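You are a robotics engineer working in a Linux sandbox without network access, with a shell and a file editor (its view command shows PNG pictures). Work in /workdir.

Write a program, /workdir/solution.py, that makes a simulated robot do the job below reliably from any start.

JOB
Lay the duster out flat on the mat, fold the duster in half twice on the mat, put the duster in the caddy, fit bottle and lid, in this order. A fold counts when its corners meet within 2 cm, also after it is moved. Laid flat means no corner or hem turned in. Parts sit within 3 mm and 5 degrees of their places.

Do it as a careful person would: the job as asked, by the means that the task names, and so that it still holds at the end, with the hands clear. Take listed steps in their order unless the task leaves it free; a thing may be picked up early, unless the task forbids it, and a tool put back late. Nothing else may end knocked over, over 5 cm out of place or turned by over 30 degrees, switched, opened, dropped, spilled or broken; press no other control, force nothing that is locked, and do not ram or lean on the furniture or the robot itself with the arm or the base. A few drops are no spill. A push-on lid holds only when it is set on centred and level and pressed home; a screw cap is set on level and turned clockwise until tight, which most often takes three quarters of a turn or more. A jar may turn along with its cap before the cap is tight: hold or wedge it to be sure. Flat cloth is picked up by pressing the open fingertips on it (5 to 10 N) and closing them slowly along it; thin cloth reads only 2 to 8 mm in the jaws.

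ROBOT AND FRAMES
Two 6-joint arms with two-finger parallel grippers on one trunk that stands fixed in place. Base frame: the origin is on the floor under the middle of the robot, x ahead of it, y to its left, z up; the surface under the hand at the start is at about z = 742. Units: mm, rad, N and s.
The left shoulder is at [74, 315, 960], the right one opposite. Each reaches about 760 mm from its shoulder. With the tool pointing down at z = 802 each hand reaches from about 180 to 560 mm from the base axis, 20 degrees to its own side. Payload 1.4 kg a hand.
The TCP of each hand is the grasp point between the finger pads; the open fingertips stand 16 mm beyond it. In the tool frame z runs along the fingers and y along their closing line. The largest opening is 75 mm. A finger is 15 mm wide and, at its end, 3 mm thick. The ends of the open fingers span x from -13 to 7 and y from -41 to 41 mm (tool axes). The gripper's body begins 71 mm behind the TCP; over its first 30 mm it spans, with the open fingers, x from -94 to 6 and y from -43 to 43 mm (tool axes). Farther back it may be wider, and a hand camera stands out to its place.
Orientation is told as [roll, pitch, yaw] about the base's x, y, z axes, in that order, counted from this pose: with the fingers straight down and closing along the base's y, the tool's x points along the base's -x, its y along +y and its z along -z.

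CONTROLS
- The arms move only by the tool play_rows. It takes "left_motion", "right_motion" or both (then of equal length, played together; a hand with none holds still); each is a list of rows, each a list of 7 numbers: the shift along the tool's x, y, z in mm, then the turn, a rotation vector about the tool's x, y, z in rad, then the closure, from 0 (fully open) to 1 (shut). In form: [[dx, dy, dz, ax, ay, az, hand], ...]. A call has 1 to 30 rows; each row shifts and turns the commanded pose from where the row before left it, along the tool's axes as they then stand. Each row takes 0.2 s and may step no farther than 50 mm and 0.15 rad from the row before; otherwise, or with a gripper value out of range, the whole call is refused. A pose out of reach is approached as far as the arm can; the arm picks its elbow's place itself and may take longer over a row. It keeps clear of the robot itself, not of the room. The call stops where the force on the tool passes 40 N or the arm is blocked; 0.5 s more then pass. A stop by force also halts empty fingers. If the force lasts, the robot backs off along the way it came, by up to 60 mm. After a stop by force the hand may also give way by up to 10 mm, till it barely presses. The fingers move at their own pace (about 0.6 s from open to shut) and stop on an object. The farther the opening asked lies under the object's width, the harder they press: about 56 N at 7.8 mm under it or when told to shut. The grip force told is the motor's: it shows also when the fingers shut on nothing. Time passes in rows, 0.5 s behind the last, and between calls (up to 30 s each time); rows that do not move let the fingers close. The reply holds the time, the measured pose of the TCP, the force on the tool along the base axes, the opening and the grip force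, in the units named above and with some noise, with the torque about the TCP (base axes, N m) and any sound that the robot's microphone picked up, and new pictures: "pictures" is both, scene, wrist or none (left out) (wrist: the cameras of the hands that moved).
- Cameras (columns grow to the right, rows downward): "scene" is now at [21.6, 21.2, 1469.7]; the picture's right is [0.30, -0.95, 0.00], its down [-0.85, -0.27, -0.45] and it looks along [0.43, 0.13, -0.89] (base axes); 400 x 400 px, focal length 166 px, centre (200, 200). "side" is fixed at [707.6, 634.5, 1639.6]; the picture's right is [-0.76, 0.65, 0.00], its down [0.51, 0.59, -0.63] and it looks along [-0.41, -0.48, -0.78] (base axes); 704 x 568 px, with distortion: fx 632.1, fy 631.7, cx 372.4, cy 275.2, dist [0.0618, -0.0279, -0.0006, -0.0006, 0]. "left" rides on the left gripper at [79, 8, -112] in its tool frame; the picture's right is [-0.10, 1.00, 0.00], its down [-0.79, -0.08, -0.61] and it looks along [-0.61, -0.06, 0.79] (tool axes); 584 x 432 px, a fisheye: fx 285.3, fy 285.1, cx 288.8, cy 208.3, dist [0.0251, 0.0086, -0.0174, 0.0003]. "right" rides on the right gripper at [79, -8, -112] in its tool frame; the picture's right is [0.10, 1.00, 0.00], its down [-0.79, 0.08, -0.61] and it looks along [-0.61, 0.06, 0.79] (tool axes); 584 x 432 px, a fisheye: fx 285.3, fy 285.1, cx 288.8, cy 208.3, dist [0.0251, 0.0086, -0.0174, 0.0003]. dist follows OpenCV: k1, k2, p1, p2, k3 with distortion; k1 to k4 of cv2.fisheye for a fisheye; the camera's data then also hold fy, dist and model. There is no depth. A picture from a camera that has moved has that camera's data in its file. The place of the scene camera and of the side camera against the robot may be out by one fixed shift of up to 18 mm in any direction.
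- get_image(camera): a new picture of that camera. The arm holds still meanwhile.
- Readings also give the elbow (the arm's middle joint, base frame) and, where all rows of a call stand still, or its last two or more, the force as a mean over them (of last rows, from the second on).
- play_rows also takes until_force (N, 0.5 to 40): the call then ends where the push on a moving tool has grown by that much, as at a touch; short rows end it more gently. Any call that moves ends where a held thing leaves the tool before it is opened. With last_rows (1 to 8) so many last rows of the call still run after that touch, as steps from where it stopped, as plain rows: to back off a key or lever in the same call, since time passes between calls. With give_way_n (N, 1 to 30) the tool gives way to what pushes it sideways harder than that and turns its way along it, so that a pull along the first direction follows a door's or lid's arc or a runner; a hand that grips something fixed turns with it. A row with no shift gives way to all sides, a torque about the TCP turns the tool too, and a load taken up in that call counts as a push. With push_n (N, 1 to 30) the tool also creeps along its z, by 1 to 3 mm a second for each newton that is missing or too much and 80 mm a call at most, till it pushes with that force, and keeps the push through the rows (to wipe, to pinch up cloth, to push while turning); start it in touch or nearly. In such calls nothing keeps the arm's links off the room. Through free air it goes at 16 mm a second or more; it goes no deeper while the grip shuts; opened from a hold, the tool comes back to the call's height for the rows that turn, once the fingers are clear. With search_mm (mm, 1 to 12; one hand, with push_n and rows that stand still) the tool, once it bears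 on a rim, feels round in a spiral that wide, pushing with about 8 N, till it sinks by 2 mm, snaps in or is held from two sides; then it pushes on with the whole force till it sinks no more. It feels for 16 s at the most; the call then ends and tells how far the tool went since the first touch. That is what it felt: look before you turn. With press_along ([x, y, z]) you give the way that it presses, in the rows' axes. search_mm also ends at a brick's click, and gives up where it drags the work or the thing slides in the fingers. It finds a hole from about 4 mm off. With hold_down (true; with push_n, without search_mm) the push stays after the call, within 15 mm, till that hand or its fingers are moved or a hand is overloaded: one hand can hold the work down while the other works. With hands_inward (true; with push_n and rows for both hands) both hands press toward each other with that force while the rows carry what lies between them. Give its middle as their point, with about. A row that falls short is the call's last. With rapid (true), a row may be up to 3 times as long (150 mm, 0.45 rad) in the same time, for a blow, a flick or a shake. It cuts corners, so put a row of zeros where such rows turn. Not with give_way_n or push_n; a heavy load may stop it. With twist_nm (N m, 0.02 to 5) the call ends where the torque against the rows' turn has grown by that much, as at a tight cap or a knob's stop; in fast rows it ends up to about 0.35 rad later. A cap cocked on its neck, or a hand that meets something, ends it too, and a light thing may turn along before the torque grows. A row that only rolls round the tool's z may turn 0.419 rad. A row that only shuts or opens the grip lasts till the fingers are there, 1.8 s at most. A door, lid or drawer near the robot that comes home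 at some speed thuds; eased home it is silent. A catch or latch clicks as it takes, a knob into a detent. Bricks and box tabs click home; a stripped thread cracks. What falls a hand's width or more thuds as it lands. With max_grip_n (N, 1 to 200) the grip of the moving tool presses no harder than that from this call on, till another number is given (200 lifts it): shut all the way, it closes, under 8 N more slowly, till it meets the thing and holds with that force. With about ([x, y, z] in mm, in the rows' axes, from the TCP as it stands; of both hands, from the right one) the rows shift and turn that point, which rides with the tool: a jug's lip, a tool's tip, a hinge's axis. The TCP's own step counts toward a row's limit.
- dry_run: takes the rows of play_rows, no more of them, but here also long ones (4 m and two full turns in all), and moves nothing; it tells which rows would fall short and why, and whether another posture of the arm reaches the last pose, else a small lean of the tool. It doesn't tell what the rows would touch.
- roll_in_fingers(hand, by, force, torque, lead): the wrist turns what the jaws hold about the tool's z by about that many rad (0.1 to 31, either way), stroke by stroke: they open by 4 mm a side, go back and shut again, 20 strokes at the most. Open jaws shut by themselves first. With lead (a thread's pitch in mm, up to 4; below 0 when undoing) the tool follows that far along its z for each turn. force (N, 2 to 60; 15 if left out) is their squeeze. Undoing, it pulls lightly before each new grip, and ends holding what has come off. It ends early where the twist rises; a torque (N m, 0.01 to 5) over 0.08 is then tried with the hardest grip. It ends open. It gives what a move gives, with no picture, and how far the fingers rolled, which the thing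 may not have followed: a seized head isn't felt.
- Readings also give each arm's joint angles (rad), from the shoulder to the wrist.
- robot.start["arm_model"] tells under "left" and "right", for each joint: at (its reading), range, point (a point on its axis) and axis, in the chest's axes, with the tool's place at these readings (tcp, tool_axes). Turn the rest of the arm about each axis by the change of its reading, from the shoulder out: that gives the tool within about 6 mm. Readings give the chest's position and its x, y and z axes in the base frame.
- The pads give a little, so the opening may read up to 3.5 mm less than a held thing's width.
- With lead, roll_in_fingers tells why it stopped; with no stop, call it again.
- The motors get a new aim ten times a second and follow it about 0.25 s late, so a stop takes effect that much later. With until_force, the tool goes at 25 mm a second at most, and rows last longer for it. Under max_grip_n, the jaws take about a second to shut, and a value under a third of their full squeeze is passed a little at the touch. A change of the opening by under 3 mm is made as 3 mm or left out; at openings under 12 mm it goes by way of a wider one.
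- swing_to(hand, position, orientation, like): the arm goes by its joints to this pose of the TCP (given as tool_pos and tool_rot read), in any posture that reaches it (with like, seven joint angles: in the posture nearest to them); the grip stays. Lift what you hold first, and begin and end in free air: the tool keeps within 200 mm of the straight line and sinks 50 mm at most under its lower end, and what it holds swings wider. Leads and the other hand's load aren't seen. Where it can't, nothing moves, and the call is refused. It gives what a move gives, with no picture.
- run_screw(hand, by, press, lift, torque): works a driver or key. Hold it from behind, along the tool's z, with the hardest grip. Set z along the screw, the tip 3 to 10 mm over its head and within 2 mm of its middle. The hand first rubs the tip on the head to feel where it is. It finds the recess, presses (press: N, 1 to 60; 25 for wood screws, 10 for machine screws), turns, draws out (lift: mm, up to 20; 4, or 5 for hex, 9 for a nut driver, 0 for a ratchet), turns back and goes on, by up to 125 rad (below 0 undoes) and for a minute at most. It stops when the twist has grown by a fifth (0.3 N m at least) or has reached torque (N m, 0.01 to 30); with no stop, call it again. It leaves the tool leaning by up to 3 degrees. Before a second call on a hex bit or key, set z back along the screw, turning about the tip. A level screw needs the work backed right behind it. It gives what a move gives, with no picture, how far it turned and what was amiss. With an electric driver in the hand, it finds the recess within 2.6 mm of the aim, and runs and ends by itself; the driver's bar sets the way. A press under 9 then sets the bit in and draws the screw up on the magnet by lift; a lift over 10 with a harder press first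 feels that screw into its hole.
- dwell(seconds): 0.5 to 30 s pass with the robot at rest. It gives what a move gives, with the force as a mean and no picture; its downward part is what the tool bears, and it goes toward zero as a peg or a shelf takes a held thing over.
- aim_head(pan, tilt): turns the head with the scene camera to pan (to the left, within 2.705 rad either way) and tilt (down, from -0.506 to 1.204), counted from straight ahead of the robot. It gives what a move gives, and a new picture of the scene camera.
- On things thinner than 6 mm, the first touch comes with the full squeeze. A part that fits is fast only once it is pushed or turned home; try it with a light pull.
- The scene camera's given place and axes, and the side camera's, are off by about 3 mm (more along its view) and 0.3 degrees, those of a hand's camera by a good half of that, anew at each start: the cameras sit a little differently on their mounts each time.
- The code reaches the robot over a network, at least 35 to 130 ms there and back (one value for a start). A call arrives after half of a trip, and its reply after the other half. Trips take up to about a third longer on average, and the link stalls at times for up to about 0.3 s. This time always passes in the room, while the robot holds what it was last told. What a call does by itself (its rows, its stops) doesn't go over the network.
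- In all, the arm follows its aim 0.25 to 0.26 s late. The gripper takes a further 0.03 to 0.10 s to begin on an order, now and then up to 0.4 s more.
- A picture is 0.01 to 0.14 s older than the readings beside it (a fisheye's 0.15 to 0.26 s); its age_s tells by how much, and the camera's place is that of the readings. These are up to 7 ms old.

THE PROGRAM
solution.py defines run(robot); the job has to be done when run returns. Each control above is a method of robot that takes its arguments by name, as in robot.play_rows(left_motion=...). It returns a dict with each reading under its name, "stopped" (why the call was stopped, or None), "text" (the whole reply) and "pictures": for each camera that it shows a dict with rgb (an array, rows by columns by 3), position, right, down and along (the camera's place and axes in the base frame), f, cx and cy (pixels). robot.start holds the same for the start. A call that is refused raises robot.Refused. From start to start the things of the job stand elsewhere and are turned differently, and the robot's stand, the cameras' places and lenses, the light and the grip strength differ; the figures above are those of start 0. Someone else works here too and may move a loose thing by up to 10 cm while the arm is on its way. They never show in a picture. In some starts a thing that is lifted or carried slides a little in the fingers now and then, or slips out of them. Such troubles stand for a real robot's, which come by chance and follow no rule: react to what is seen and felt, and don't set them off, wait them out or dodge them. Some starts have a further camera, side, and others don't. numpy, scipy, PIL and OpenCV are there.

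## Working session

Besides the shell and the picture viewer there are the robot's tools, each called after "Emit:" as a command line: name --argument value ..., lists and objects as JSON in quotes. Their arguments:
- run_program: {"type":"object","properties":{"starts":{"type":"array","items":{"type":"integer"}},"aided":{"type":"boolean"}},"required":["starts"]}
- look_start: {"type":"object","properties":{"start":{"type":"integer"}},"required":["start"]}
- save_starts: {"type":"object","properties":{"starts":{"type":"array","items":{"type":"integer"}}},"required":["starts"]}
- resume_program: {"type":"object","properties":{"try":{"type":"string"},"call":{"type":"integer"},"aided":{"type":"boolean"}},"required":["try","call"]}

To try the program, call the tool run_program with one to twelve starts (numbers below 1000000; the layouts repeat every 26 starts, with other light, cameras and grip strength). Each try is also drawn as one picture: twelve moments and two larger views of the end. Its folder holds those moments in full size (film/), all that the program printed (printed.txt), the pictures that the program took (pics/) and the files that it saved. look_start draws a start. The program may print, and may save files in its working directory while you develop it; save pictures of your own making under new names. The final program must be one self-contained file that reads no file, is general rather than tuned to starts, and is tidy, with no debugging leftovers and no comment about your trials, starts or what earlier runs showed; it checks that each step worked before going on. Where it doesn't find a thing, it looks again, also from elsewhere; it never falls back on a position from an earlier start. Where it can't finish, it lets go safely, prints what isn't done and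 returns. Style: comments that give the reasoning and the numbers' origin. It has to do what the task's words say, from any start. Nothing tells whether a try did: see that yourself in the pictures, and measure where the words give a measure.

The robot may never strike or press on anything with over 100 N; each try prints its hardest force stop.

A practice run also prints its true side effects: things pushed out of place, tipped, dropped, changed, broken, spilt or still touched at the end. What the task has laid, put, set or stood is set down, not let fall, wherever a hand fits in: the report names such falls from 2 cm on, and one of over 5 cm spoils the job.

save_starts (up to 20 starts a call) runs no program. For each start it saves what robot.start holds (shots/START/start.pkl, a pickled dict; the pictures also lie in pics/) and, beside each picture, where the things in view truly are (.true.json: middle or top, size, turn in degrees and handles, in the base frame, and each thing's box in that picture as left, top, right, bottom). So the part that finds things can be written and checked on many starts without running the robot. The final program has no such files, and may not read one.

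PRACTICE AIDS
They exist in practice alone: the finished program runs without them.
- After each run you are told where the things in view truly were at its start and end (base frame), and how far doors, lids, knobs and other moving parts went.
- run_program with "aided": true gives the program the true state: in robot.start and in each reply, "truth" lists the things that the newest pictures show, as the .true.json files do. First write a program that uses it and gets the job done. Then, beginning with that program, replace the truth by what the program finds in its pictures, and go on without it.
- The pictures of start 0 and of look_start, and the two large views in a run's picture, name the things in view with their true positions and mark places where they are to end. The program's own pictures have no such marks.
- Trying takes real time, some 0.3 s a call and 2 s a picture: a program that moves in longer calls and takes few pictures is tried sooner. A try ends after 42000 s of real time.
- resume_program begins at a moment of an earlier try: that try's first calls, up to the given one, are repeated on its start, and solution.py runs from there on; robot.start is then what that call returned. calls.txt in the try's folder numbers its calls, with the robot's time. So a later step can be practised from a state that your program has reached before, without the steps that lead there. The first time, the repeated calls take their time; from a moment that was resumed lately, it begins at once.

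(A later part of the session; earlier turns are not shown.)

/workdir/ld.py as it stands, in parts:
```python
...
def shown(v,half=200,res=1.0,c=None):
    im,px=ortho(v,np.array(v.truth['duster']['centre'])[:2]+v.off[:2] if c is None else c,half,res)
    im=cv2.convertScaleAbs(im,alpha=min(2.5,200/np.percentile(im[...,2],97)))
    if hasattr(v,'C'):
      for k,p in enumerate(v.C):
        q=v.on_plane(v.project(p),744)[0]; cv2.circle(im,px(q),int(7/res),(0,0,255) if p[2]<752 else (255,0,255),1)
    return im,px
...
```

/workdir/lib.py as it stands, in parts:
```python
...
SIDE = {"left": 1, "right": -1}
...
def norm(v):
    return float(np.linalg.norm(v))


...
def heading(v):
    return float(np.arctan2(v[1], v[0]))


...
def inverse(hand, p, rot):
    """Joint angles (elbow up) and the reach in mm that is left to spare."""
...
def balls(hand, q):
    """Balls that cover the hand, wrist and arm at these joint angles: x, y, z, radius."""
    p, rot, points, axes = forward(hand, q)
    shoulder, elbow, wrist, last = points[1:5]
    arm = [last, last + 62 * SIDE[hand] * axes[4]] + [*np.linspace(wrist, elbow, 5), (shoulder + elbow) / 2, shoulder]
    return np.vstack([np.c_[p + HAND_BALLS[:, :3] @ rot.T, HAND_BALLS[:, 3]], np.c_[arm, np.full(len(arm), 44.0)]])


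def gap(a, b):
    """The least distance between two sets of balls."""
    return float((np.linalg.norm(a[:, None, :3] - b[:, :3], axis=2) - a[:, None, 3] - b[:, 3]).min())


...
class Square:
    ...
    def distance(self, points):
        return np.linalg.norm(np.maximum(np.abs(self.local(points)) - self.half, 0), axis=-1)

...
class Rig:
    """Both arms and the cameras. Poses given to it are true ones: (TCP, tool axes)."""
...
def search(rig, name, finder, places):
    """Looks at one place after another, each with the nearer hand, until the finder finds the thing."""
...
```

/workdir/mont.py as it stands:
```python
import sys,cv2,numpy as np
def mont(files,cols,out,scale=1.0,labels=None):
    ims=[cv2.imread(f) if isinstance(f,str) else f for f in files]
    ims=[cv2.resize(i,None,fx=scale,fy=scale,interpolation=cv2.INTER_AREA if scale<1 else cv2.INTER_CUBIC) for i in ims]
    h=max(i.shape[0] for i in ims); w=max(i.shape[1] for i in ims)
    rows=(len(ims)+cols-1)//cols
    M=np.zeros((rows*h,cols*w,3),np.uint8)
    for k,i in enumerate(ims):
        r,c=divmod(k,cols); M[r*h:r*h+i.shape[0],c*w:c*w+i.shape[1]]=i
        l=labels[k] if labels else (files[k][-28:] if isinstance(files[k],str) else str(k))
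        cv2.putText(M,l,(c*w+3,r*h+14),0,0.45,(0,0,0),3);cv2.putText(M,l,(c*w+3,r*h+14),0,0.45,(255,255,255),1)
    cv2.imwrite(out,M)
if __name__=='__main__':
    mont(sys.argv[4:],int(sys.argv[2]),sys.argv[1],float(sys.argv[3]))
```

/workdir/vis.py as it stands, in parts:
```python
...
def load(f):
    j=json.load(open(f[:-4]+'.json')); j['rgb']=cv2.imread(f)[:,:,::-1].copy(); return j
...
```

```bash
cd /workdir; cut -c1-420 runs/012_start0/dev.txt | grep -v -E "^(right_|left_)?(torque|elbow|joint|finger|width)|^chest|^head|truth" | head -150; echo; head -30 runs/012_start1/dev.txt | cut -c1-1200
```

```text
sent [447.61930259 299.3289006  913.19401235] read [445.7 298.9 918.1]
left hand would fall short: row 2, 3, 4, 5, 6, 7, 8 (row 2: joint 4 at its end (1 is at the shoulder); short by 26.0 mm and 0.0 rad; no clear posture reaches the last pose from here)
==== reach ['stopped', 'text', 't', 'left_tool_pos', 'left_tool_rot', 'left_force', 'left_torque', 'left_width', 'left_finger_force', 'left_joint angles', 'left_elbow', 'left hand out of reach, approached as far as the arm can', 'right_tool_pos', 'right_tool_rot', 'right_force', 'right_torque', 'right_width', 'right_finger_force', 'right_joint angles', 'right_elbow', "left joints allow a turn about the tool's z of", 
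t: 7.0
left_tool_pos: [508.5, 299.2, 914.5]
left_tool_rot: [-0.003, -0.03, 0.0]
left_force: [-12.4, 1.3, -3.3]
left hand out of reach, approached as far as the arm can: row 2 (row 2: joint 4 at its end (1 is at the shoulder); short by 22.0 mm and 0.0 rad)
right_tool_pos: [273.4, -397.8, 982.0]
right_tool_rot: [0.002, -0.155, -0.002]
right_force: [5.5, 0.2, 1.6]
left joints allow a turn about the tool's z of: [2.094, -2.094]
==== still ['stopped', 'text', 't', 'left_tool_pos', 'left_tool_rot', 'left_force', 'left_mean force', 'left_torque', 'left_width', 'left_finger_force', 'left_joint angles', 'left_elbow', 'right_tool_pos', 'right_tool_rot', 'right_force', 'right_mean force', 'right_torque', 'right_width', 'right_finger_force', 'right_joint angles', 'right_elbow', "left joints allow a turn about the tool's z of", 'chest position', 'ch
t: 8.2
left_tool_pos: [503.0, 299.4, 915.7]
left_tool_rot: [-0.004, -0.007, 0.0]
left_force: [-11.7, 0.8, -3.9]
left_mean force: [-12.09, 0.36, -3.21]
right_tool_pos: [273.3, -397.8, 982.0]
right_tool_rot: [0.002, -0.155, -0.002]
right_force: [3.6, -1.1, 2.0]
right_mean force: [3.95, -0.43, 2.52]
left joints allow a turn about the tool's z of: [2.094, -2.094]
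==== back 120 ['stopped', 'text', 't', 'left_tool_pos', 'left_tool_rot', 'left_force', 'left_mean force', 'left_torque', 'left_width', 'left_finger_force', 'left_joint angles', 'left_elbow', 'right_tool_pos', 'right_tool_rot', 'right_force', 'right_mean force', 'right_torque', 'right_width', 'right_finger_force', 'right_joint angles', 'right_elbow', "left joints allow a turn about the tool's z of", 'chest position', 
t: 9.8
left_tool_pos: [381.7, 298.8, 909.4]
left_tool_rot: [-0.002, 0.026, 0.003]
left_force: [4.8, 0.6, -0.2]
left_mean force: [4.65, 0.73, 1.09]
right_tool_pos: [273.2, -397.8, 981.9]
right_tool_rot: [0.002, -0.155, -0.002]
right_force: [3.5, -0.9, 2.3]
right_mean force: [4.09, -0.49, 2.21]
left joints allow a turn about the tool's z of: [2.094, -2.094]
==== out and back ['stopped', 'text', 't', 'left_tool_pos', 'left_tool_rot', 'left_force', 'left_torque', 'left_width', 'left_finger_force', 'left_joint angles', 'left_elbow', 'left hand out of reach, approached as far as the arm can', 'right_tool_pos', 'right_tool_rot', 'right_force', 'right_torque', 'right_width', 'right_finger_force', 'right_joint angles', 'right_elbow', "left joints allow a turn about the tool's 
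t: 11.2
left_tool_pos: [509.5, 297.9, 915.1]
left_tool_rot: [-0.001, -0.026, 0.003]
left_force: [-7.6, -1.2, -2.5]
left hand out of reach, approached as far as the arm can: row 4 (row 4: joint 4 at its end (1 is at the shoulder); short by 38.0 mm and 0.0 rad)
right_tool_pos: [273.2, -397.8, 981.8]
right_tool_rot: [0.002, -0.155, -0.002]
right_force: [4.3, -0.5, 3.2]
left joints allow a turn about the tool's z of: [2.094, -2.094]
t: 12.6
left_tool_pos: [393.5, 299.6, 897.1]
left_tool_rot: [-0.003, 0.051, 0.005]
left_force: [6.6, 0.8, 1.1]
right_tool_pos: [273.1, -397.8, 981.8]
right_tool_rot: [0.002, -0.155, -0.002]
right_force: [3.6, -0.1, 2.4]
==== still ['stopped', 'text', 't', 'left_tool_pos', 'left_tool_rot', 'left_force', 'left_mean force', 'left_torque', 'left_width', 'left_finger_force', 'left_joint angles', 'left_elbow', 'right_tool_pos', 'right_tool_rot', 'right_force', 'right_mean force', 'right_torque', 'right_width', 'right_finger_force', 'right_joint angles', 'right_elbow', "left joints allow a turn about the tool's z of", 'chest position', 'ch
t: 13.8
left_tool_pos: [399.8, 299.7, 894.9]
left_tool_rot: [-0.004, 0.023, 0.005]
left_force: [8.3, 0.0, 0.8]
left_mean force: [8.12, -0.03, 0.57]
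right_tool_pos: [273.0, -397.8, 981.7]
right_tool_rot: [0.002, -0.155, -0.002]
right_force: [3.3, -0.5, 2.1]
right_mean force: [3.62, -0.25, 2.53]
left joints allow a turn about the tool's z of: [2.094, -2.094]
==== up20 ['stopped', 'text', 't', 'left_tool_pos', 'left_tool_rot', 'left_force', 'left_mean force', 'left_torque', 'left_width', 'left_finger_force', 'left_joint angles', 'left_elbow', 'right_tool_pos', 'right_tool_rot', 'right_force', 'right_mean force', 'right_torque', 'right_width', 'right_finger_force', 'right_joint angles', 'right_elbow', "left joints allow a turn about the tool's z of", 'chest position', 'che
t: 15.0
left_tool_pos: [397.1, 299.3, 909.5]
left_tool_rot: [-0.004, 0.028, 0.005]
left_force: [-1.3, 0.2, -3.7]
left_mean force: [-0.39, -0.28, -3.47]
right_tool_pos: [272.9, -397.8, 981.7]
right_tool_rot: [0.002, -0.154, -0.002]
right_force: [3.4, 0.5, 2.3]
right_mean force: [3.79, -0.57, 2.02]
left joints allow a turn about the tool's z of: [2.094, -2.094]
t: 17.2
left_tool_pos: [393.1, 200.5, 903.5]
left_tool_rot: [-0.004, 0.009, -0.01]
left_force: [-7.3, 2.6, -1.0]
right_tool_pos: [392.2, -199.1, 899.0]
right_tool_rot: [0.019, 0.017, 0.059]
right_force: [-7.2, 0.3, -2.5]
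left hand would fall short: row 7, 8 (row 7: the arm would meet the other arm; short by 17.0 mm and 0.0 rad; another posture of the arm reaches the last pose)
right hand would fall short: row 7, 8 (row 7: the arm would meet the other arm; short by 10.0 mm and 0.0 rad; another posture of the arm reaches the last pose)
==== together ['stopped', 'text', 't', 'left_tool_pos', 'left_tool_rot', 'left_force', 'left_torque', 'left_width', 'left_finger_force', 'left_joint angles', 'left_elbow', 'left hand out of reach, approached as far as the arm can', 'right_tool_pos', 'right_tool_rot', 'right_force', 'right_torque', 'right_width', 'right_finger_force', 'right_joint angles', 'right_elbow', 'right hand out of reach, approached as far as 
t: 19.3
left_tool_pos: [399.0, 77.2, 904.4]
left_tool_rot: [-0.014, -0.011, -0.009]
left_force: [-9.1, 5.5, -2.4]
left hand out of reach, approached as far as the arm can: row 7 (row 7: the arm would meet the other arm; short by 17.0 mm and 0.0 rad)
right_tool_pos: [400.8, -71.3, 905.9]
right_tool_rot: [0.019, -0.011, 0.011]
right_force: [-8.2, -5.8, -2.5]
right hand out of reach, approached as far as the arm can: row 7 (row 7: the arm would meet the other arm; short by 10.0 mm and 0.0 rad)
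left joints allow a turn about the tool's z of: [0.0, -1.571]
right joints allow a turn about the tool's z of: [1.396, 0.0]
==== apart 100 each ['stopped', 'text', 't', 'left_tool_pos', 'left_tool_rot', 'left_force', 'left_mean force', 'left_torque', 'left_width', 'left_finger_force', 'left_joint angles', 'left_elbow', 'right_tool_pos', 'right_tool_rot', 'right_force', 'right_mean force', 'right_torque', 'right_width', 'right_finger_force', 'right_joint angles', 'right_elbow', "left joints allow a turn about the tool's z of", "right joint
t: 21.3
left_tool_pos: [401.0, 173.4, 896.7]
left_tool_rot: [0.002, 0.023, 0.007]
left_force: [9.1, -2.6, 0.4]
left_mean force: [7.65, -3.15, 0.54]
right_tool_pos: [398.4, -168.0, 894.8]
right_tool_rot: [-0.002, 0.024, -0.011]
right_force: [6.9, 4.2, 0.1]
right_mean force: [7.2, 3.06, 0.78]
left joints allow a turn about the tool's z of: [2.443, -1.745]
right joints allow a turn about the tool's z of: [1.745, -2.443]
==== toward trunk ['stopped', 'text', 't', 'left_tool_pos', 'left_tool_rot', 'left_force', 'left_torque', 'left_width', 'left_finger_force', 'left_joint angles', 'left_elbow', 'left hand out of reach, approached as far as the arm can', 'right_tool_pos', 'right_tool_rot', 'right_force', 'right_torque', 'right_width', 'right_finger_force', 'right_joint angles', 'right_elbow', "left joints allow a turn about the tool's 
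t: 25.1
left_tool_pos: [125.9, 194.3, 902.3]
left_tool_rot: [-0.017, -0.003, -0.003]
left_force: [4.2, 0.0, 1.5]
left hand out of reach, approached as far as the arm can: row 10 (row 10: the arm would meet the robot's body; short by 19.0 mm and 0.0 rad)
right_tool_pos: [398.3, -168.2, 894.8]
right_tool_rot: [-0.002, 0.024, -0.009]
right_force: [7.2, 3.7, 1.8]
left joints allow a turn about the tool's z of: [0.349, 0.0]

==== dry ['stopped', 'text', 'every row is in reach', 'truth']
every row is in reach
==== dry ['stopped', 'text', 'left hand would fall short', 'truth']
left hand would fall short: row 1, 2, 3, 4, 5, 6, 7, 8, 9, 10, 11, 12, 13, 14, 15, 16, 17, 18, 19, 20, 21, 22, 23, 24 (row 1: the arm would meet the robot's body; short by 153.0 mm and 0.367 rad; another posture of the arm reaches the last pose)
==== dry ['stopped', 'text', 'left hand would fall short', 'right hand would fall short', 'truth']
left hand would fall short: row 23, 24, 25 (row 23: the arm would meet the other arm; short by 7.0 mm and 0.0 rad; another posture of the arm reaches the last pose)
right hand would fall short: row 24, 25 (row 24: the arm would meet the other arm; short by 8.0 mm and 0.0 rad; another posture of the arm reaches the last pose)
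197 153.7714786529541
```

```bash
cd /workdir; cat > t26.py <<'EOF'
import pickle,re,numpy as np
from lib import *
from collections import Counter
ALL=[]
for v in (1,2,3):
    D=pickle.load(open(f'runs/012_start{v}/dry.pkl','rb')); C=Counter()
    for ws,poses,r in D:
        first={}
        for h in SIDE:
            t=r.get(h+' hand would fall short')
            if t:
                m=re.search(r'\(row (\d+): ([^;]*);(?: short by ([\d.]+) mm and ([\d.]+))?',t); first[h]=(int(m.group(1))-1,m.group(2),float(m.group(3) or 0))
        if not first: C['none']+=1; ALL.append((v,ws,poses,len(ws),None,None,0)); continue
        h=min(first,key=lambda h:first[h][0]); i,why,sh=first[h]
        C[(why,i==0)]+=1
        ALL.append((v,ws,poses,i,why,h,sh))
    print(v,C)
pickle.dump(ALL,open('/tmp/dryall.pkl','wb'))
def g(p): 
    s={h:balls(h,inverse(h,*p[h])[0]) for h in SIDE}; d=np.linalg.norm(s['left'][:,None,:3]-s['right'][:,:3],axis=2)-s['left'][:,None,3]-s['right'][:,3]
    return d.min(),np.unravel_index(d.argmin(),d.shape)
for v in (1,2):
    L=[]
    for vv,ws,poses,i,why,h,sh in ALL:
        if vv==v and why and 'other' in why and i>0: L.append((g(poses[i-1])[0],g(poses[i])[0],*g(poses[i])[1],ws[i]))
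    L=np.array(L); print(v,len(L),np.percentile(L[:,0],[0,5,25,50,75,95,100]).round(),np.percentile(L[:,1],[0,5,25,50,75,95,100]).round())
    print(L[np.argsort(-L[:,1])[:12]].round())
EOF
python3 t26.py
```

```text
1 Counter({'none': 125, ('the arm would meet the other arm', False): 41, ("the arm would meet the robot's body", True): 31})
2 Counter({'none': 135, ('the arm would meet the other arm', False): 88, ("the arm would meet the robot's body", True): 34})
3 Counter({("the arm would meet the robot's body", False): 148, 'none': 94, ('the arm would meet the other arm', False): 18})
1 41 [-19. -19. -10.  -3.  -0.   2.   7.] [-34. -33. -26. -18. -16. -12. -10.]
[[  7. -10.   9.   9. 215.]
 [  2. -12.   9.   9. 128.]
 [  2. -12.   8.   9. 142.]
 [  4. -13.   9.   9. 215.]
 [  1. -13.   9.   8. 201.]
 [  1. -14.   9.   9. 113.]
 [  1. -14.   2.   2.  84.]
 [  2. -14.   9.   9. 142.]
 [ -1. -15.   2.   2. 128.]
 [ -1. -16.   2.   2.  84.]
 [ -1. -16.   8.   9. 172.]
 [  0. -16.   9.   9. 142.]]
2 88 [-64. -43. -21. -11.  -3.   2.   8.] [-57. -46. -30. -23. -18. -10.  -6.]
[[  3.  -6.   6.   2.  84.]
 [  7.  -7.   9.   9. 142.]
 [  8.  -9.   9.   9. 113.]
 [  5. -10.   8.   9. 245.]
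 [  1. -10.   8.   9. 172.]
 [  3. -11.   9.   9. 157.]
 [ -0. -12.   4.   3. 128.]
 [  2. -12.   9.   9. 230.]
 [  2. -12.   9.   8. 172.]
 [  1. -13.   9.   9. 128.]
 [  1. -13.   8.   9. 230.]
 [ -8. -14.  11.   9.  98.]]
```

```bash
cd /workdir; cat > t27.py <<'EOF'
import pickle,re,numpy as np
from lib import *
ALL=pickle.load(open('/tmp/dryall.pkl','rb'))
rig=object.__new__(Rig); rig.room={}
L=[]
for v,ws,poses,i,why,h,sh in ALL:
    if why and 'body' in why and i>0:
        out=[]
        for p in (poses[i-1],poses[i]):
            q=inverse(h,*p[h])[0]; s=balls(h,q)
            sq,top=Rig.BEAM
            gb=(np.hypot(sq.distance(s),np.maximum(s[:,2]-top,0))-s[:,3])[:-1]
            out+= [gap(s[:8],s[-2:]),gb.min()]
        P=poses[i][h]; L.append(out+[*P[0]*[1,SIDE[h],1],np.degrees(heading(P[1][:,1])-np.pi/2)*SIDE[h],sh,s[:10,0].min(),np.argmin(s[:10,0]-s[:10,3]),(s[:10,0]-s[:10,3]).min(),*q])
L=np.array(L); np.set_printoptions(suppress=True,linewidth=200,precision=1)
m=np.minimum(L[:,2],L[:,3]); print(np.percentile(m,[0,25,50,75,90,100]))
print(L[np.argsort(-m)[:40]])
print('first-row cases')
for v,ws,poses,i,why,h,sh in ALL:
    if why and 'body' in why and i==0 and np.random.rand()<.25:
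        P=poses[0][h]; print(v,h,P[0],np.degrees(heading(P[1][:,1])-np.pi/2).round(),sh,inverse(h,*P)[0])
EOF
python3 t27.py
```

```text
[-26.4  -2.4   5.9  17.6  23.2  32.8]
[[  99.8   41.1   89.5   32.8  203.8  167.2  870.3 -103.5    3.   142.9    4.   116.9    0.9   -0.1    2.4    0.9    1.6   -0.9]
 [  96.8   33.    85.9   30.1  203.4  138.6  860.6  264.5    5.   147.4    3.   121.4    1.     0.     2.3    0.8    1.6   -0.7]
 [  35.7   48.4   29.1   42.7  166.2  250.2  924.4  -90.     5.   114.2    4.    88.2    0.7   -0.5    2.4    1.2    1.6   -0.8]
 [  57.8   39.3   47.5   28.1  190.   145.7  866.5  -76.1   14.   150.2    3.   124.2    1.    -0.     2.3    0.8    1.6   -0.4]
 [  67.    39.1   55.8   28.   190.8  180.1  874.3  -90.    13.   138.8    4.   112.8    0.9   -0.1    2.4    0.9    1.6   -0.7]
 [  73.2   37.9   62.3   27.6  190.8  155.6  872.2  -90.    14.   138.8    4.   112.8    1.    -0.1    2.3    0.9    1.6   -0.6]
 [ 100.5   37.5   91.3   27.5  190.8   98.9  871.5  -90.    14.   138.8    4.   112.8    1.1    0.1    2.1    0.9    1.6   -0.5]
 [  57.2   36.3   50.1   26.3  190.8  228.5  869.8  -90.7   14.   138.2    4.   112.2    0.7   -0.3    2.5    0.9    1.6   -0.9]
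 [  67.6   36.2   56.3   26.   190.8  172.5  869.   -90.    15.   138.8    4.   112.8    0.9   -0.1    2.4    0.9    1.6   -0.7]
 [  62.8   36.1   52.5   26.   190.8  222.6  868.9  -90.    14.   138.8    4.   112.8    0.7   -0.3    2.5    0.9    1.6   -0.8]
 [ 101.9   35.7   92.7   25.5  190.8   95.9  868.1  -90.    15.   138.8    4.   112.8    1.1    0.1    2.1    0.9    1.6   -0.5]
 [  82.7   34.8   71.5   25.2  191.3  170.6  871.8  -99.4   14.   132.8    4.   106.8    0.9   -0.1    2.4    0.9    1.6   -0.8]
 [  83.9   28.7   72.8   24.7  203.1  149.9  854.5  -90.     4.   151.1    3.   125.1    0.9    0.     2.3    0.8    1.6   -0.6]
 [  93.8   28.2   83.3   24.2  203.1  126.2  853.9  -90.     4.   151.1    4.   125.1    1.     0.1    2.3    0.8    1.6   -0.6]
 [ 103.9   32.7   93.    23.4  191.7  147.3  872.7 -108.6   14.   128.4    4.   102.4    1.    -0.1    2.3    0.9    1.6   -0.9]
 [ 144.8   25.8  137.6   23.1  203.6   58.4  853.9  260.1    6.   144.8    3.   118.8    1.1    0.3    2.     0.8    1.6   -0.6]
 [ 123.4   35.2  115.5   22.9  253.4  189.   795.4 -111.6    3.   188.9    4.   162.9    0.7    0.2    2.5    0.5    1.6   -1.2]
 [  31.7   30.7   25.6   22.8  166.2  246.1  901.9  -90.     8.   114.2    4.    88.2    0.7   -0.5    2.5    1.1    1.6   -0.8]
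 [  39.7   33.2   29.1   22.7  201.5  166.7  833.3  -59.     8.   158.2    7.   134.2    0.8    0.1    2.4    0.7    1.6   -0.2]
 [ 102.6   34.5   93.9   22.2  253.5  226.   792.3 -113.9    6.   188.2    4.   162.2    0.6    0.1    2.6    0.5    1.6   -1.4]
 [  62.5   31.6   51.    21.8  190.8  195.5  861.6  -90.    16.   138.8    4.   112.8    0.8   -0.2    2.5    0.8    1.6   -0.7]
 [  30.8   29.4   21.8   29.4  101.6  193.9  916.4   -1.4   13.    17.6    7.    -6.4    0.9   -0.5    2.5    1.2    1.6    0.9]
 [  67.5   25.9   59.8   21.7  203.1  229.9  851.4  -90.     6.   151.1    4.   125.1    0.7   -0.2    2.5    0.8    1.6   -0.9]
 [  86.2   25.9   75.3   21.6  203.1  143.2  851.3  -90.     6.   151.1    4.   125.1    1.     0.     2.3    0.8    1.6   -0.6]
 [  30.7   52.9   21.2   51.7  141.5  236.1  938.7  -90.     8.    89.5    4.    63.5    0.9   -0.5    2.4    1.3    1.6   -0.6]
 [  29.6   33.5   21.1   31.9  141.5  233.1  918.9  -90.    11.    89.5    4.    63.5    0.9   -0.5    2.5    1.2    1.6   -0.6]
 [  83.9   31.9   74.8   21.   214.1  124.3  795.7  -63.7   11.   176.8    7.   152.8    0.9    0.3    2.3    0.6    1.6   -0.2]
 [  86.2   29.9   76.2   20.9  190.8  121.4  859.8  -90.    16.   138.8    3.   112.8    1.     0.1    2.3    0.8    1.6   -0.5]
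 [  30.8   25.8   23.4   20.6  153.8  241.   905.4  -90.    13.   101.8    4.    75.8    0.8   -0.5    2.5    1.2    1.6   -0.7]
 [  28.3   77.4   20.    77.4  129.2  231.   964.4  -90.     5.    77.2    4.    51.2    1.    -0.6    2.3    1.4    1.6   -0.5]
 [  41.5   31.8   37.4   19.7  175.8  148.4  871.1  -27.6   13.   101.3    7.    77.3    0.8   -0.1    2.3    0.9    1.6    0.4]
 [  80.    23.5   68.6   19.   203.1  161.   848.7  -90.     6.   151.1    4.   125.1    0.9   -0.     2.4    0.8    1.6   -0.7]
 [  65.9   23.4   58.1   18.9  203.1  232.9  848.5  -90.     6.   151.1    4.   125.1    0.7   -0.2    2.6    0.8    1.6   -0.9]
 [  27.    44.7   18.8   44.7   89.3  188.2  931.7    3.    14.     5.4    7.   -18.6    1.    -0.6    2.4    1.3    1.6    1. ]
 [  28.3   51.9   17.9   49.9  138.8  234.2  936.7   26.3   14.    63.5    7.    39.5    0.4   -0.6    2.4    1.3    1.6    0.8]
 [  79.8   22.4   68.4   17.8  203.1  161.5  847.4  -90.     6.   151.1    3.   125.1    0.9   -0.     2.4    0.8    1.6   -0.7]
 [  23.8   73.8   17.6   73.8  101.7  212.6  960.8  -13.5   10.    20.     7.    -4.     0.9   -0.6    2.3    1.4    1.6    0.6]
 [  26.1   60.4   17.6   60.4  129.2  229.5  947.4  -90.     5.    77.2    4.    51.2    1.    -0.6    2.4    1.3    1.6   -0.5]
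 [  85.1   21.3   74.    16.6  203.1  145.9  846.1  -90.     6.   151.1    4.   125.1    0.9    0.     2.3    0.8    1.6   -0.6]
 [  24.2   42.4   15.1   30.1  188.8  166.8  860.4  -48.6   11.   133.2    7.   109.2    0.8   -0.     2.4    0.8    1.6   -0. ]]
first-row cases
1 left [196.7 155.2 774.5] -45.0 153.0 [0.8 0.  2.7 0.1 1.6 0. ]
1 right [209.9 -82.8 775.7] 67.0 63.0 [ 1.   0.4  2.3  0.4  1.6 -0.2]
1 right [ 254.5 -172.1  759.5] 45.0 17.0 [ 0.6  0.2  2.6  0.   1.5 -0.2]
1 right [ 112.8 -114.4  865.1] 45.0 199.0 [ 1.3 -0.2  2.5  0.7  1.7  0.5]
1 right [ 102.7 -158.8  775.2] 45.0 216.0 [ 1.2 -0.1  2.8  0.2  1.6  0.4]
1 left [162.  245.9 915.4] -45.0 22.0 [ 0.5 -0.6  2.5  1.1  1.5 -0.3]
1 right [ 161.4 -158.2  861.8] 45.0 148.0 [ 1.  -0.8  2.8  0.5  1.7  0.2]
1 right [ 152.8 -133.8  863. ] 45.0 170.0 [ 1.1 -0.5  2.7  0.5  1.7  0.3]
2 right [ 78.1 -56.9 832.5] 13.0 302.0 [1.6 0.  2.4 0.6 2.  1.4]
2 right [159.8 -97.8 862. ] -202.0 40.0 [ 1.3 -0.1  2.4  0.8  1.5 -1.5]
2 left [ 66.9 183.4 763.6] 48.0 232.0 [-0.7  1.1  2.9  0.1  0.9 -0.6]
2 left [ 75.4 194.5 911.9] -27.0 127.0 [ 1.  -0.3  2.4  1.2  1.5  0.5]
2 right [103.2 -71.6 798.2] -15.0 284.0 [1.4 0.1 2.5 0.6 1.8 1.6]
2 right [214.5 -59.2 784. ] -232.0 53.0 [ 0.9  0.3  2.3  0.4  1.2 -1.3]
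2 right [ 109.6 -142.6  779. ] -243.0 175.0 [ 1.2 -0.2  2.9  0.2  1.3 -0.8]
2 right [200.5 -87.1 803.3] -207.0 91.0 [ 1.2  0.2  2.4  0.6  1.6 -1.5]
2 left [172.1 166.9 766.5] -140.0 124.0 [ 1.   0.1  2.7  0.3  1.5 -1.4]
```

```bash
cd /workdir; cat rv.py ld.py; python3 rv.py 011 15,18,19,21,23 7; grep -h ROUND runs/011_start{15,18,19,21,23}/dev.txt | cut -c1-170
```

```text
import sys,re
from ld import *
# rv.py run starts : top-down of the last survey before each ROUND/FOLD line
run=sys.argv[1]; ims=[];labs=[]; cols=int(sys.argv[3]) if len(sys.argv)>3 else 7
for s in sys.argv[2].split(','):
    last=None; row=[]
    for l in open(f'runs/{run}_start{s}/dev.txt'):
        m=re.search(r'view (\d+) look_at',l)
        if m: last=int(m[1])
        m=re.search(r'PINCH (left|right) (\w+) .* own (\d) (\S+)',l)
        if m and row: row[-1][1]+=' %s%s%s'%(m[1][0].upper() if m[2]=='Corner' else m[1][0],m[3],'' if float(m[4])<8 else '~')
        m=re.search(r'lifted \[(.*)\]',l)
        if m and row: row[-1][1]+=''.join('+' if .9<float(w)<20 else '-' for w in m[1].split(','))
        if 'ROUND' in l or 'FOLD' in l: row.append([last,f's{s}' if not row else ''])
    for i,lab in (row+[[None,'']]*cols)[:cols]:
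        if i is None: ims.append(np.zeros((10,10,3),np.uint8)); labs.append(''); continue
        v=load(run,s,i); im,px=shown(v,260,2.0,v.mat.centre-(30,0))
        if hasattr(v,'C'):
          for k,p in enumerate(v.C): cv2.putText(im,str(k),px(v.on_plane(v.project(p),744)[0]+(5,-8,0)),0,.45,(0,0,200),1)
        ims.append(im); labs.append(lab)
mont(ims,cols,'v/a.png',1.0,labs)
import pickle,glob,cv2,numpy as np
from lib import *
from mont import mont
def load(run,s,i):
    d=glob.glob(f'runs/{run}_start{s}')[0]
    if i<0: i+=len(glob.glob(d+'/views/*.png'))
    im=cv2.imread(f'{d}/views/{i:03d}.png')
    if im is None: return None
    dd,label,tr,calls,mat=pickle.load(open(f'{d}/views/{i:03d}.pkl','rb'))
    v=object.__new__(View); v.__dict__.update(dd); v.rgb=im[:,:,::-1].copy()
    v.smooth=cv2.GaussianBlur(v.rgb.astype(np.float32),(0,0),0.7); v.share=v.smooth/(v.smooth.sum(2,keepdims=True)+20)
    if hasattr(v,'covered'): v.covered=np.unpackbits(v.covered).reshape(v.rgb.shape[:2])>0
    v.label=label; v.mat=Square(mat['centre'],mat['yaw'],mat['half']) if mat else None; v.truth={}
    for t in tr or []: v.truth[t['name']+('T' if 'top' in t else '')]=t
    if 'matT' in v.truth and mat:
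        v.off=at(v.mat.centre-np.array(v.truth['matT']['top'][:2]),0); v.C=np.array(v.truth['duster']['own_corners'])+v.off
    return v
def ortho(v,c,half=200,res=1.0,z=744):
    g=np.arange(half,-half,-res); X,Y=np.meshgrid(c[0]+g,c[1]+g,indexing='ij')
    uv=v.project(np.c_[X.ravel(),Y.ravel(),np.full(X.size,z)]).reshape(*X.shape,2).astype(np.float32)
    return cv2.remap(v.rgb[:,:,::-1].copy(),uv[...,0],uv[...,1],cv2.INTER_CUBIC), lambda p:(int(round((c[1]+half-p[1])/res)),int(round((c[0]+half-p[0])/res)))
def shown(v,half=200,res=1.0,c=None):
    im,px=ortho(v,np.array(v.truth['duster']['centre'])[:2]+v.off[:2] if c is None else c,half,res)
    im=cv2.convertScaleAbs(im,alpha=min(2.5,200/np.percentile(im[...,2],97)))
    if hasattr(v,'C'):
      for k,p in enumerate(v.C):
        q=v.on_plane(v.project(p),744)[0]; cv2.circle(im,px(q),int(7/res),(0,0,255) if p[2]<752 else (255,0,255),1)
    return im,px
def cover(v):
    if not hasattr(v,'covered'):
        uv=np.stack(np.meshgrid(np.arange(584),np.arange(432)),-1); v.covered=behind_gripper(uv,v.width)
    return v
[19 39s] ROUND 0 spread 0.21 true 0.23 top 810.00 gaps [ 75.1 154.1  39.1  99.5  91.4 169.1] unseen 0 [0.51, 0.42, 0.08, 0.05, 0.05, 0.05]  style 0 False 2
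[65 122s] ROUND 1 spread 0.52 true 0.54 top 766.00 gaps [261.  264.5 196.4 262.   66.8 373.8] unseen 0 [0.85, 0.75, 0.13]  style 1 False 0
[91 162s] ROUND 2 spread 0.87 true 0.88 top 767.00 gaps [282.2 292.2 222.3 228.7 403.1 305.9] unseen 0 [1.0, 0.44, 0.21, 0.06, 0.03, 0.02]  style 2 True 1
[118 205s] ROUND 3 spread 0.98 true 0.98 top 752.00 gaps [290.9 286.9 287.8 295.5 414.3 406.6] unseen 0 [0.98, 0.86, 0.73, 0.56]  style 0 False 2
[145 250s] ROUND 4 spread 0.93 true 0.93 top 772.00 gaps [293.1 266.1 284.4 296.4 394.8 410.6] unseen 0 [1.0, 1.0, 0.98, 0.39, 0.04]  style 1 False 0
[19 35s] ROUND 0 spread 0.20 true 0.23 top 806.00 gaps [ 99.4 144.2  73.4  87.   50.5 176.2] unseen 0 [0.26, 0.22, 0.12, 0.06, 0.05, 0.04]  style 0 False 0
[62 110s] ROUND 1 spread 0.46 true 0.46 top 785.00 gaps [256.4 106.4 267.6 229.4 150.1 330.7] unseen 0 [0.71, 0.15, 0.15, 0.13, 0.1, 0.0]  style 1 True 1
[91 156s] ROUND 2 spread 0.95 true 0.96 top 757.00 gaps [290.  273.6 294.7 279.1 400.6 403.9] unseen 0 [1.0, 1.0, 0.21, 0.14, 0.1, 0.05]  style 2 False 2
[117 196s] ROUND 3 spread 0.97 true 0.98 top 757.00 gaps [288.4 292.2 295.2 278.5 403.3 412.7] unseen 0 [1.0, 0.84, 0.8, 0.39, 0.02, 0.0]  style 0 False 0
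[150 247s] ROUND 4 spread 0.91 true 0.92 top 762.00 gaps [289.2 272.5 286.5 270.8 401.5 389.8] unseen 0 [0.9, 0.77, 0.37, 0.16, 0.03, 0.02]  style 1 False 1
[22 41s] ROUND 0 spread 0.15 true 0.17 top 808.00 gaps [ 83.9 126.1  72.2  94.2  51.3 171.8] unseen 0 [0.46, 0.4, 0.22, 0.09, 0.08, 0.07]  style 1 False 1
[49 97s] ROUND 1 spread 0.13 true 0.15 top 804.00 gaps [ 57.3 106.6 104.7  59.5 115.    4.4] unseen 0 [0.13, 0.09, 0.09, 0.03, 0.01]  style 2 True 2
[76 156s] ROUND 2 spread 0.27 true 0.28 top 790.00 gaps [ 99.9  96.8 143.1  91.3  80.1 191. ] unseen 0 [0.83, 0.14, 0.12, 0.06, 0.03, 0.02]  style 0 False 0
[120 237s] ROUND 3 spread 0.48 true 0.49 top 776.00 gaps [277.8 246.7 227.5 227.8  33.1 367.2] unseen 0 [0.87, 0.62, 0.4, 0.1, 0.06]  style 1 False 1
[147 280s] ROUND 4 spread 0.95 true 0.95 top 757.00 gaps [296.3 293.7 277.4 250.5 393.8 395.5] unseen 0 [1.0, 0.9, 0.51, 0.2, 0.17, 0.06]  style 2 False 2
[19 39s] ROUND 0 spread 0.18 true 0.22 top 805.00 gaps [ 83.2 124.2  60.2  99.4  47.9 165.7] unseen 0 [0.34, 0.27, 0.16, 0.11, 0.06, 0.02]  style 0 True 1
[66 125s] ROUND 1 spread 0.50 true 0.53 top 773.00 gaps [283.3 282.3 215.4 273.7  59.5 369.7] unseen 0 [0.59, 0.29, 0.25, 0.14, 0.14, 0.11]  style 1 False 2
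[94 168s] ROUND 2 spread 0.94 true 0.94 top 773.00 gaps [294.2 298.4 249.9 287.4 401.2 396.4] unseen 0 [1.0, 1.0, 0.9, 0.12, 0.04]  style 2 False 0
[120 210s] ROUND 3 spread 0.95 true 0.96 top 757.00 gaps [286.1 287.  270.5 284.2 406.  391.2] unseen 0 [1.0, 0.9, 0.59, 0.3, 0.07, 0.06]  style 0 False 1
[140 247s] ROUND 4 spread 0.91 true 0.92 top 767.00 gaps [288.6 244.7 273.4 286.2 383.3 388.5] unseen 0 [1.0, 0.72, 0.3, 0.14, 0.04, 0.02]  style 1 True 2
[19 40s] ROUND 0 spread 0.19 true 0.22 top 819.00 gaps [ 82.5 157.5  44.  119.2  85.1 188.3] unseen 0 [0.43, 0.41, 0.11, 0.11, 0.1, 0.05]  style 2 True 0
[46 94s] ROUND 1 spread 0.29 true 0.32 top 784.00 gaps [145.3 151.   66.7 168.5 192.5 169.3] unseen 0 [0.65, 0.31, 0.25, 0.22, 0.11, 0.09]  style 0 False 1
[90 174s] ROUND 2 spread 0.52 true 0.54 top 783.00 gaps [180.4 288.1 135.  219.1 328.7 154.2] unseen 0 [0.78, 0.27, 0.11, 0.09, 0.07, 0.05]  style 1 False 2
[142 265s] ROUND 3 spread 0.59 true 0.59 top 767.00 gaps [231.7 213.5 285.6 116.1 171.2 320.1] unseen 0 [1.0, 1.0, 0.46, 0.26, 0.1, 0.01]  style 2 False 0
[169 308s] ROUND 4 spread 0.91 true 0.91 top 765.00 gaps [288.7 295.1 282.4 222.4 404.2 361.6] unseen 0 [1.0, 0.9, 0.72, 0.53, 0.04, 0.02]  style 0 True 1
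```

View /workdir/v/a.png

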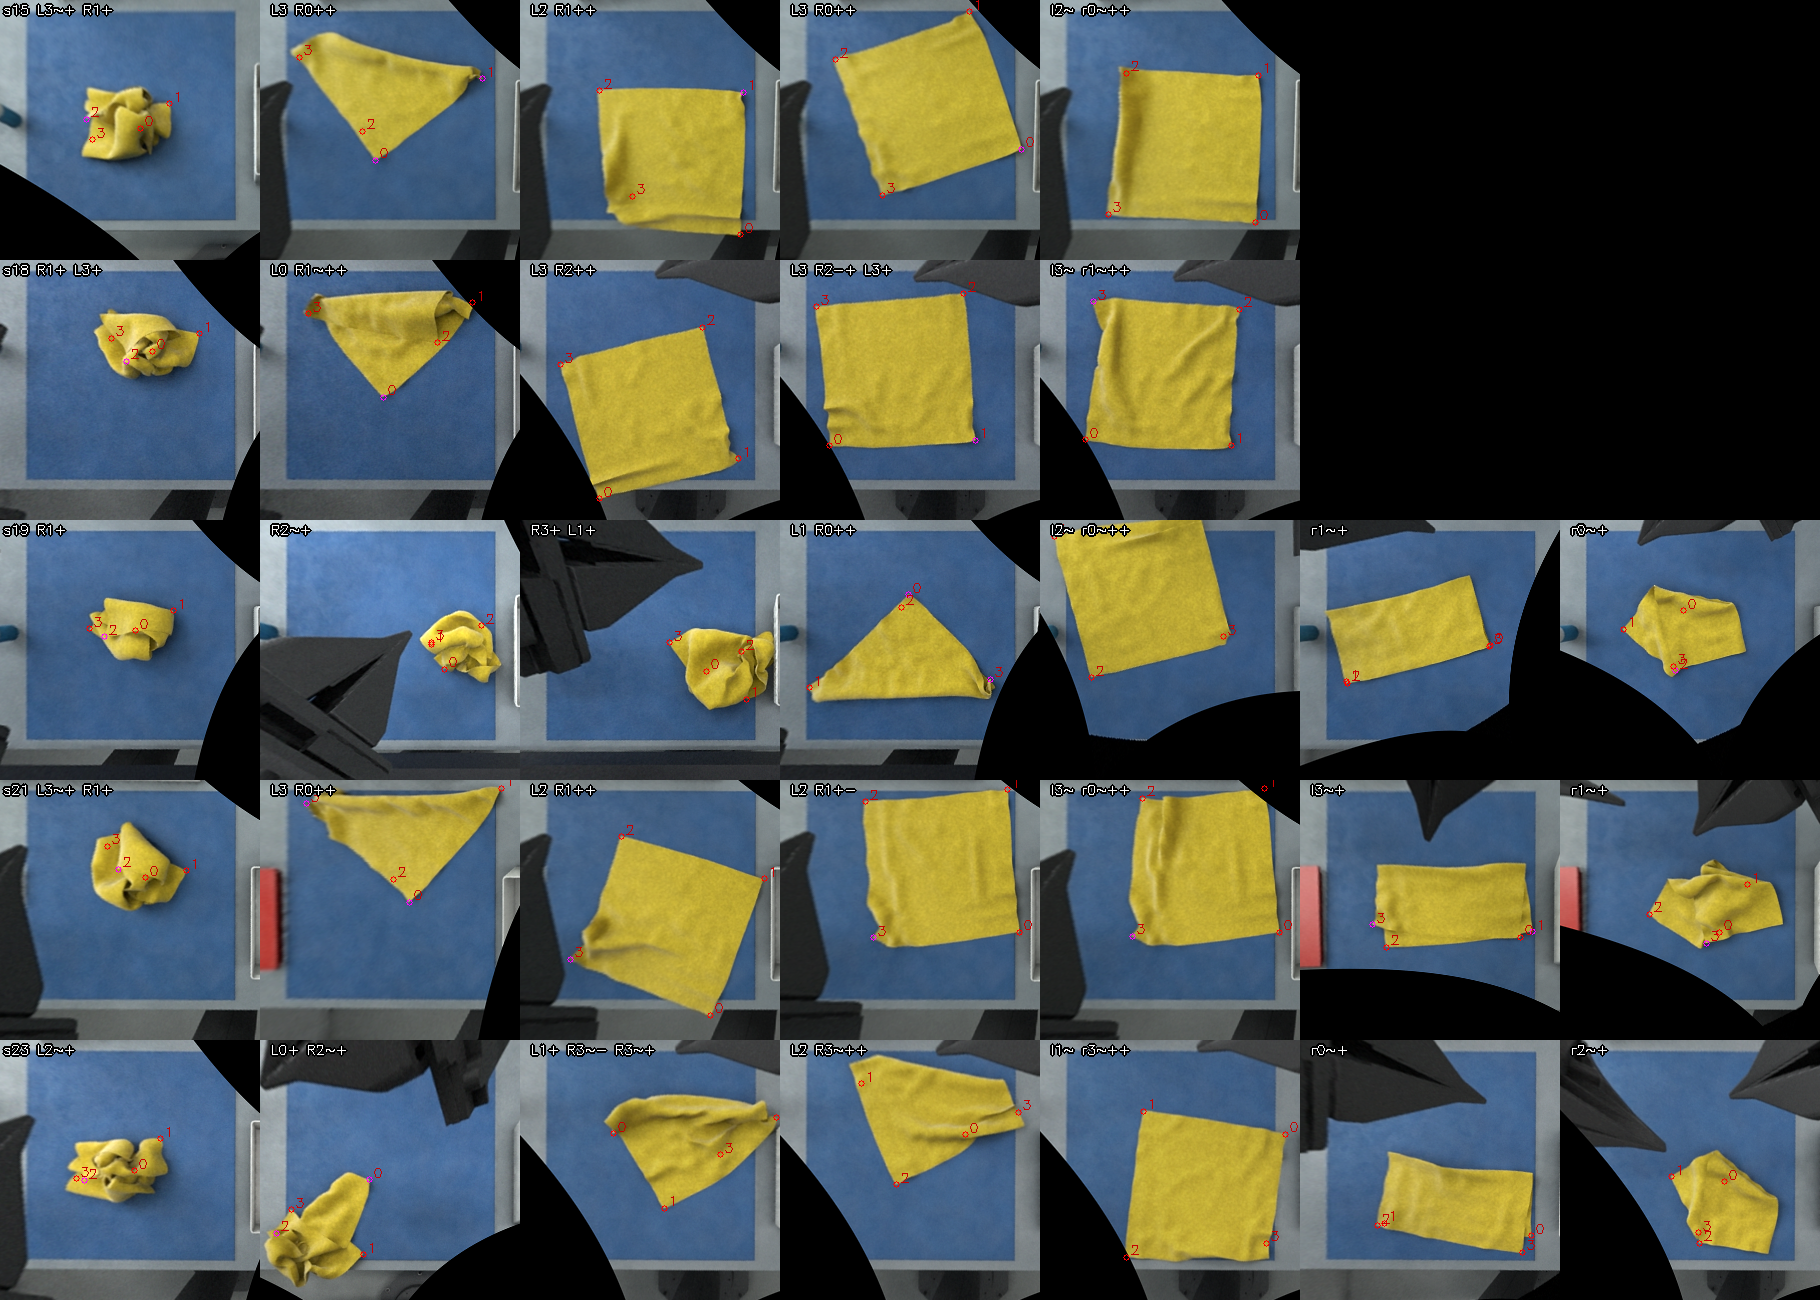

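```bash
cd /workdir; for s in 15 18 19 21 23; do echo s$s; grep -h -E "lay way|landed|tips|ROUND|STOPPED" runs/011_start$s/dev.txt | awk '/lay way/{print substr($0,1,110); n=0} /landed/{f=1; next} /tips/{if(f&&n<2){printf "   %s", substr($0,index($0,"tips")); n++; if(n==2)print ""}; f=0} /STOPPED/{print substr($0,1,140)}' | head -14; done
```

```text
s15
[50 97s] lay way 1 start -288.85 end 111.15 twist -0.56 width 328.72 release 2
[53 107s] STOPPED stopped in row 3 (right hand): the held thing left the tool; the commanded pose is now the measured one | 
[54 108s] STOPPED stopped in row 1 (right hand): the held thing left the tool; the commanded pose is now the measured one | 
   tips left [602.  221.6 753.6] w 2.20   tips right [599.3 -91.5 749.8] w 0.00
[79 143s] lay way -1 start 210.00 end -190.00 twist 0.95 width 217.73 release 0
   tips left [309.5 158.2 754. ] w 1.90   tips right [302.1 -59.7 746.7] w 1.90
[105 184s] lay way 1 start -288.85 end 111.15 twist 0.23 width 242.58 release 1
   tips left [603.  164.4 754.1] w 2.40   tips right [595.7 -64.5 747.4] w 2.20
[132 227s] lay way -1 start 210.00 end -190.00 twist -0.30 width 206.98 release 2
   tips left [300.  151.9 748.6] w 2.20   tips right [300.  -56.7 743.4] w 2.20
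[162 275s] STOPPED stopped in row 8 (left hand): the force on the tool passed its limit at 79 N (the readings are from after the stop); the 
s18
[50 92s] lay way 1 start -269.56 end 130.44 twist 0.65 width 313.43 release 0
   tips left [601.  148.5 748. ] w 2.10   tips right [ 604.5 -144.8  752.8] w 2.10
[78 133s] lay way -1 start 210.00 end -190.00 twist -0.49 width 222.61 release 1
   tips left [278.1 108.3 743.2] w 2.10   tips right [ 290.5 -111.4  751.5] w 1.80
[105 177s] lay way 1 start -269.56 end 130.44 twist -0.26 width 191.74 release 2
   tips left [607.1  89.8 750.3] w 2.10   tips right [603.7 -89.  749.8] w 2.10
[139 229s] lay way 1 start -269.56 end 130.44 twist -0.16 width 194.26 release 0
   tips left [604.   91.7 748.2] w 2.10   tips right [605.3 -91.2 749.9] w 2.10
[167 274s] STOPPED stopped in row 9 (left hand): the force on the tool passed its limit at 56 N (the readings are from after the stop); the 
s19
   tips right [ 293.1 -240.4  746.8] w 1.00   tips right [ 294.1 -241.5  755.2] w 3.50
[108 217s] lay way -1 start 225.00 end -122.07 twist 0.10 width 333.89 release 0
   tips left [262.4 123.2 747.7] w 2.10   tips right [ 269.6 -199.2  748.9] w 2.10
[134 260s] lay way 1 start -182.07 end 190.00 twist -0.55 width 209.43 release 1
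   tips left [573.1  75.5 752. ] w 2.10   tips right [ 572.2 -118.3  746.5] w 2.10
[305 583s] STOPPED stopped in row 6 (left hand): the held thing left the tool; the commanded pose is now the measured one | 
s21
[50 98s] lay way 1 start -226.30 end 173.70 twist -0.38 width 336.43 release 1
   tips left [603.1 282.4 758.6] w 1.70   tips right [603.3 -32.  754. ] w 2.10
[81 146s] lay way -1 start 225.00 end -166.30 twist 0.46 width 218.15 release 2
   tips left [265.5 209.2 748.5] w 1.30   tips right [271.9  -8.2 751.7] w 2.10
[108 191s] lay way 1 start -226.30 end 173.70 twist 0.30 width 199.05 release 0
   tips left [591.8 175.5 751.2] w 2.10   tips right [629.7   1.6 751. ] w 1.70
[134 233s] STOPPED stopped in row 4 (right hand): the arm was blocked (hand on something outside); the commanded pose is now the measured on
[174 300s] STOPPED stopped in row 5 (left hand): the held thing left the tool; the commanded pose is now the measured one | 
s23
   tips left [319.4 240.8 748.1] w 4.00[68 144s] STOPPED stopped in row 5 (right hand): the held thing left the tool; the commanded pose is now the measured one | 
[77 155s] lay way 1 start -282.24 end 117.76 twist -0.22 width 278.51 release 1
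   tips left [600.3 130.4 754.2] w 2.20   tips right [ 602.5 -128.8  758. ] w 3.70
[129 244s] lay way 1 start -282.24 end 117.76 twist -0.31 width 314.40 release 2
   tips left [601.5 157.4 757.5] w 2.20   tips right [ 601.4 -134.8  754.8] w 3.50
[157 288s] lay way -1 start 210.00 end -190.00 twist -0.48 width 191.52 release 0
   tips left [290.9  96.6 743.2] w 2.00   tips right [299.  -93.  748.6] w 2.20
```

```bash
cd /workdir; cat > cz.py <<'EOF'
import sys,re
from ld import *
# cz.py run s:round:corner ... : zoomed top-down crops of a corner, from both survey views
run=sys.argv[1]; ims=[];labs=[]
for a in sys.argv[2:]:
    s,r,k=a.split(':'); last=[]; n=-1
    for l in open(f'runs/{run}_start{s}/dev.txt'):
        m=re.search(r'view (\d+) look_at',l)
        if m: last.append(int(m[1]))
        if 'ROUND' in l or 'FOLD' in l:
            n+=1
            if n==int(r): break
    for i in last[-2:]:
        v=load(run,s,i); c=v.C[int(k)]; im,px=shown(v,75,.5,c[:2]); ims.append(im); labs.append(f'{a} z{c[2]:.0f}')
mont(ims,6,'v/a.png',1.0,labs)
EOF
python3 cz.py 011 21:2:3 21:3:3 19:4:3 23:4:3 15:2:1 15:2:3 18:2:1 18:3:1 18:4:3
```

```text
(no output)
```

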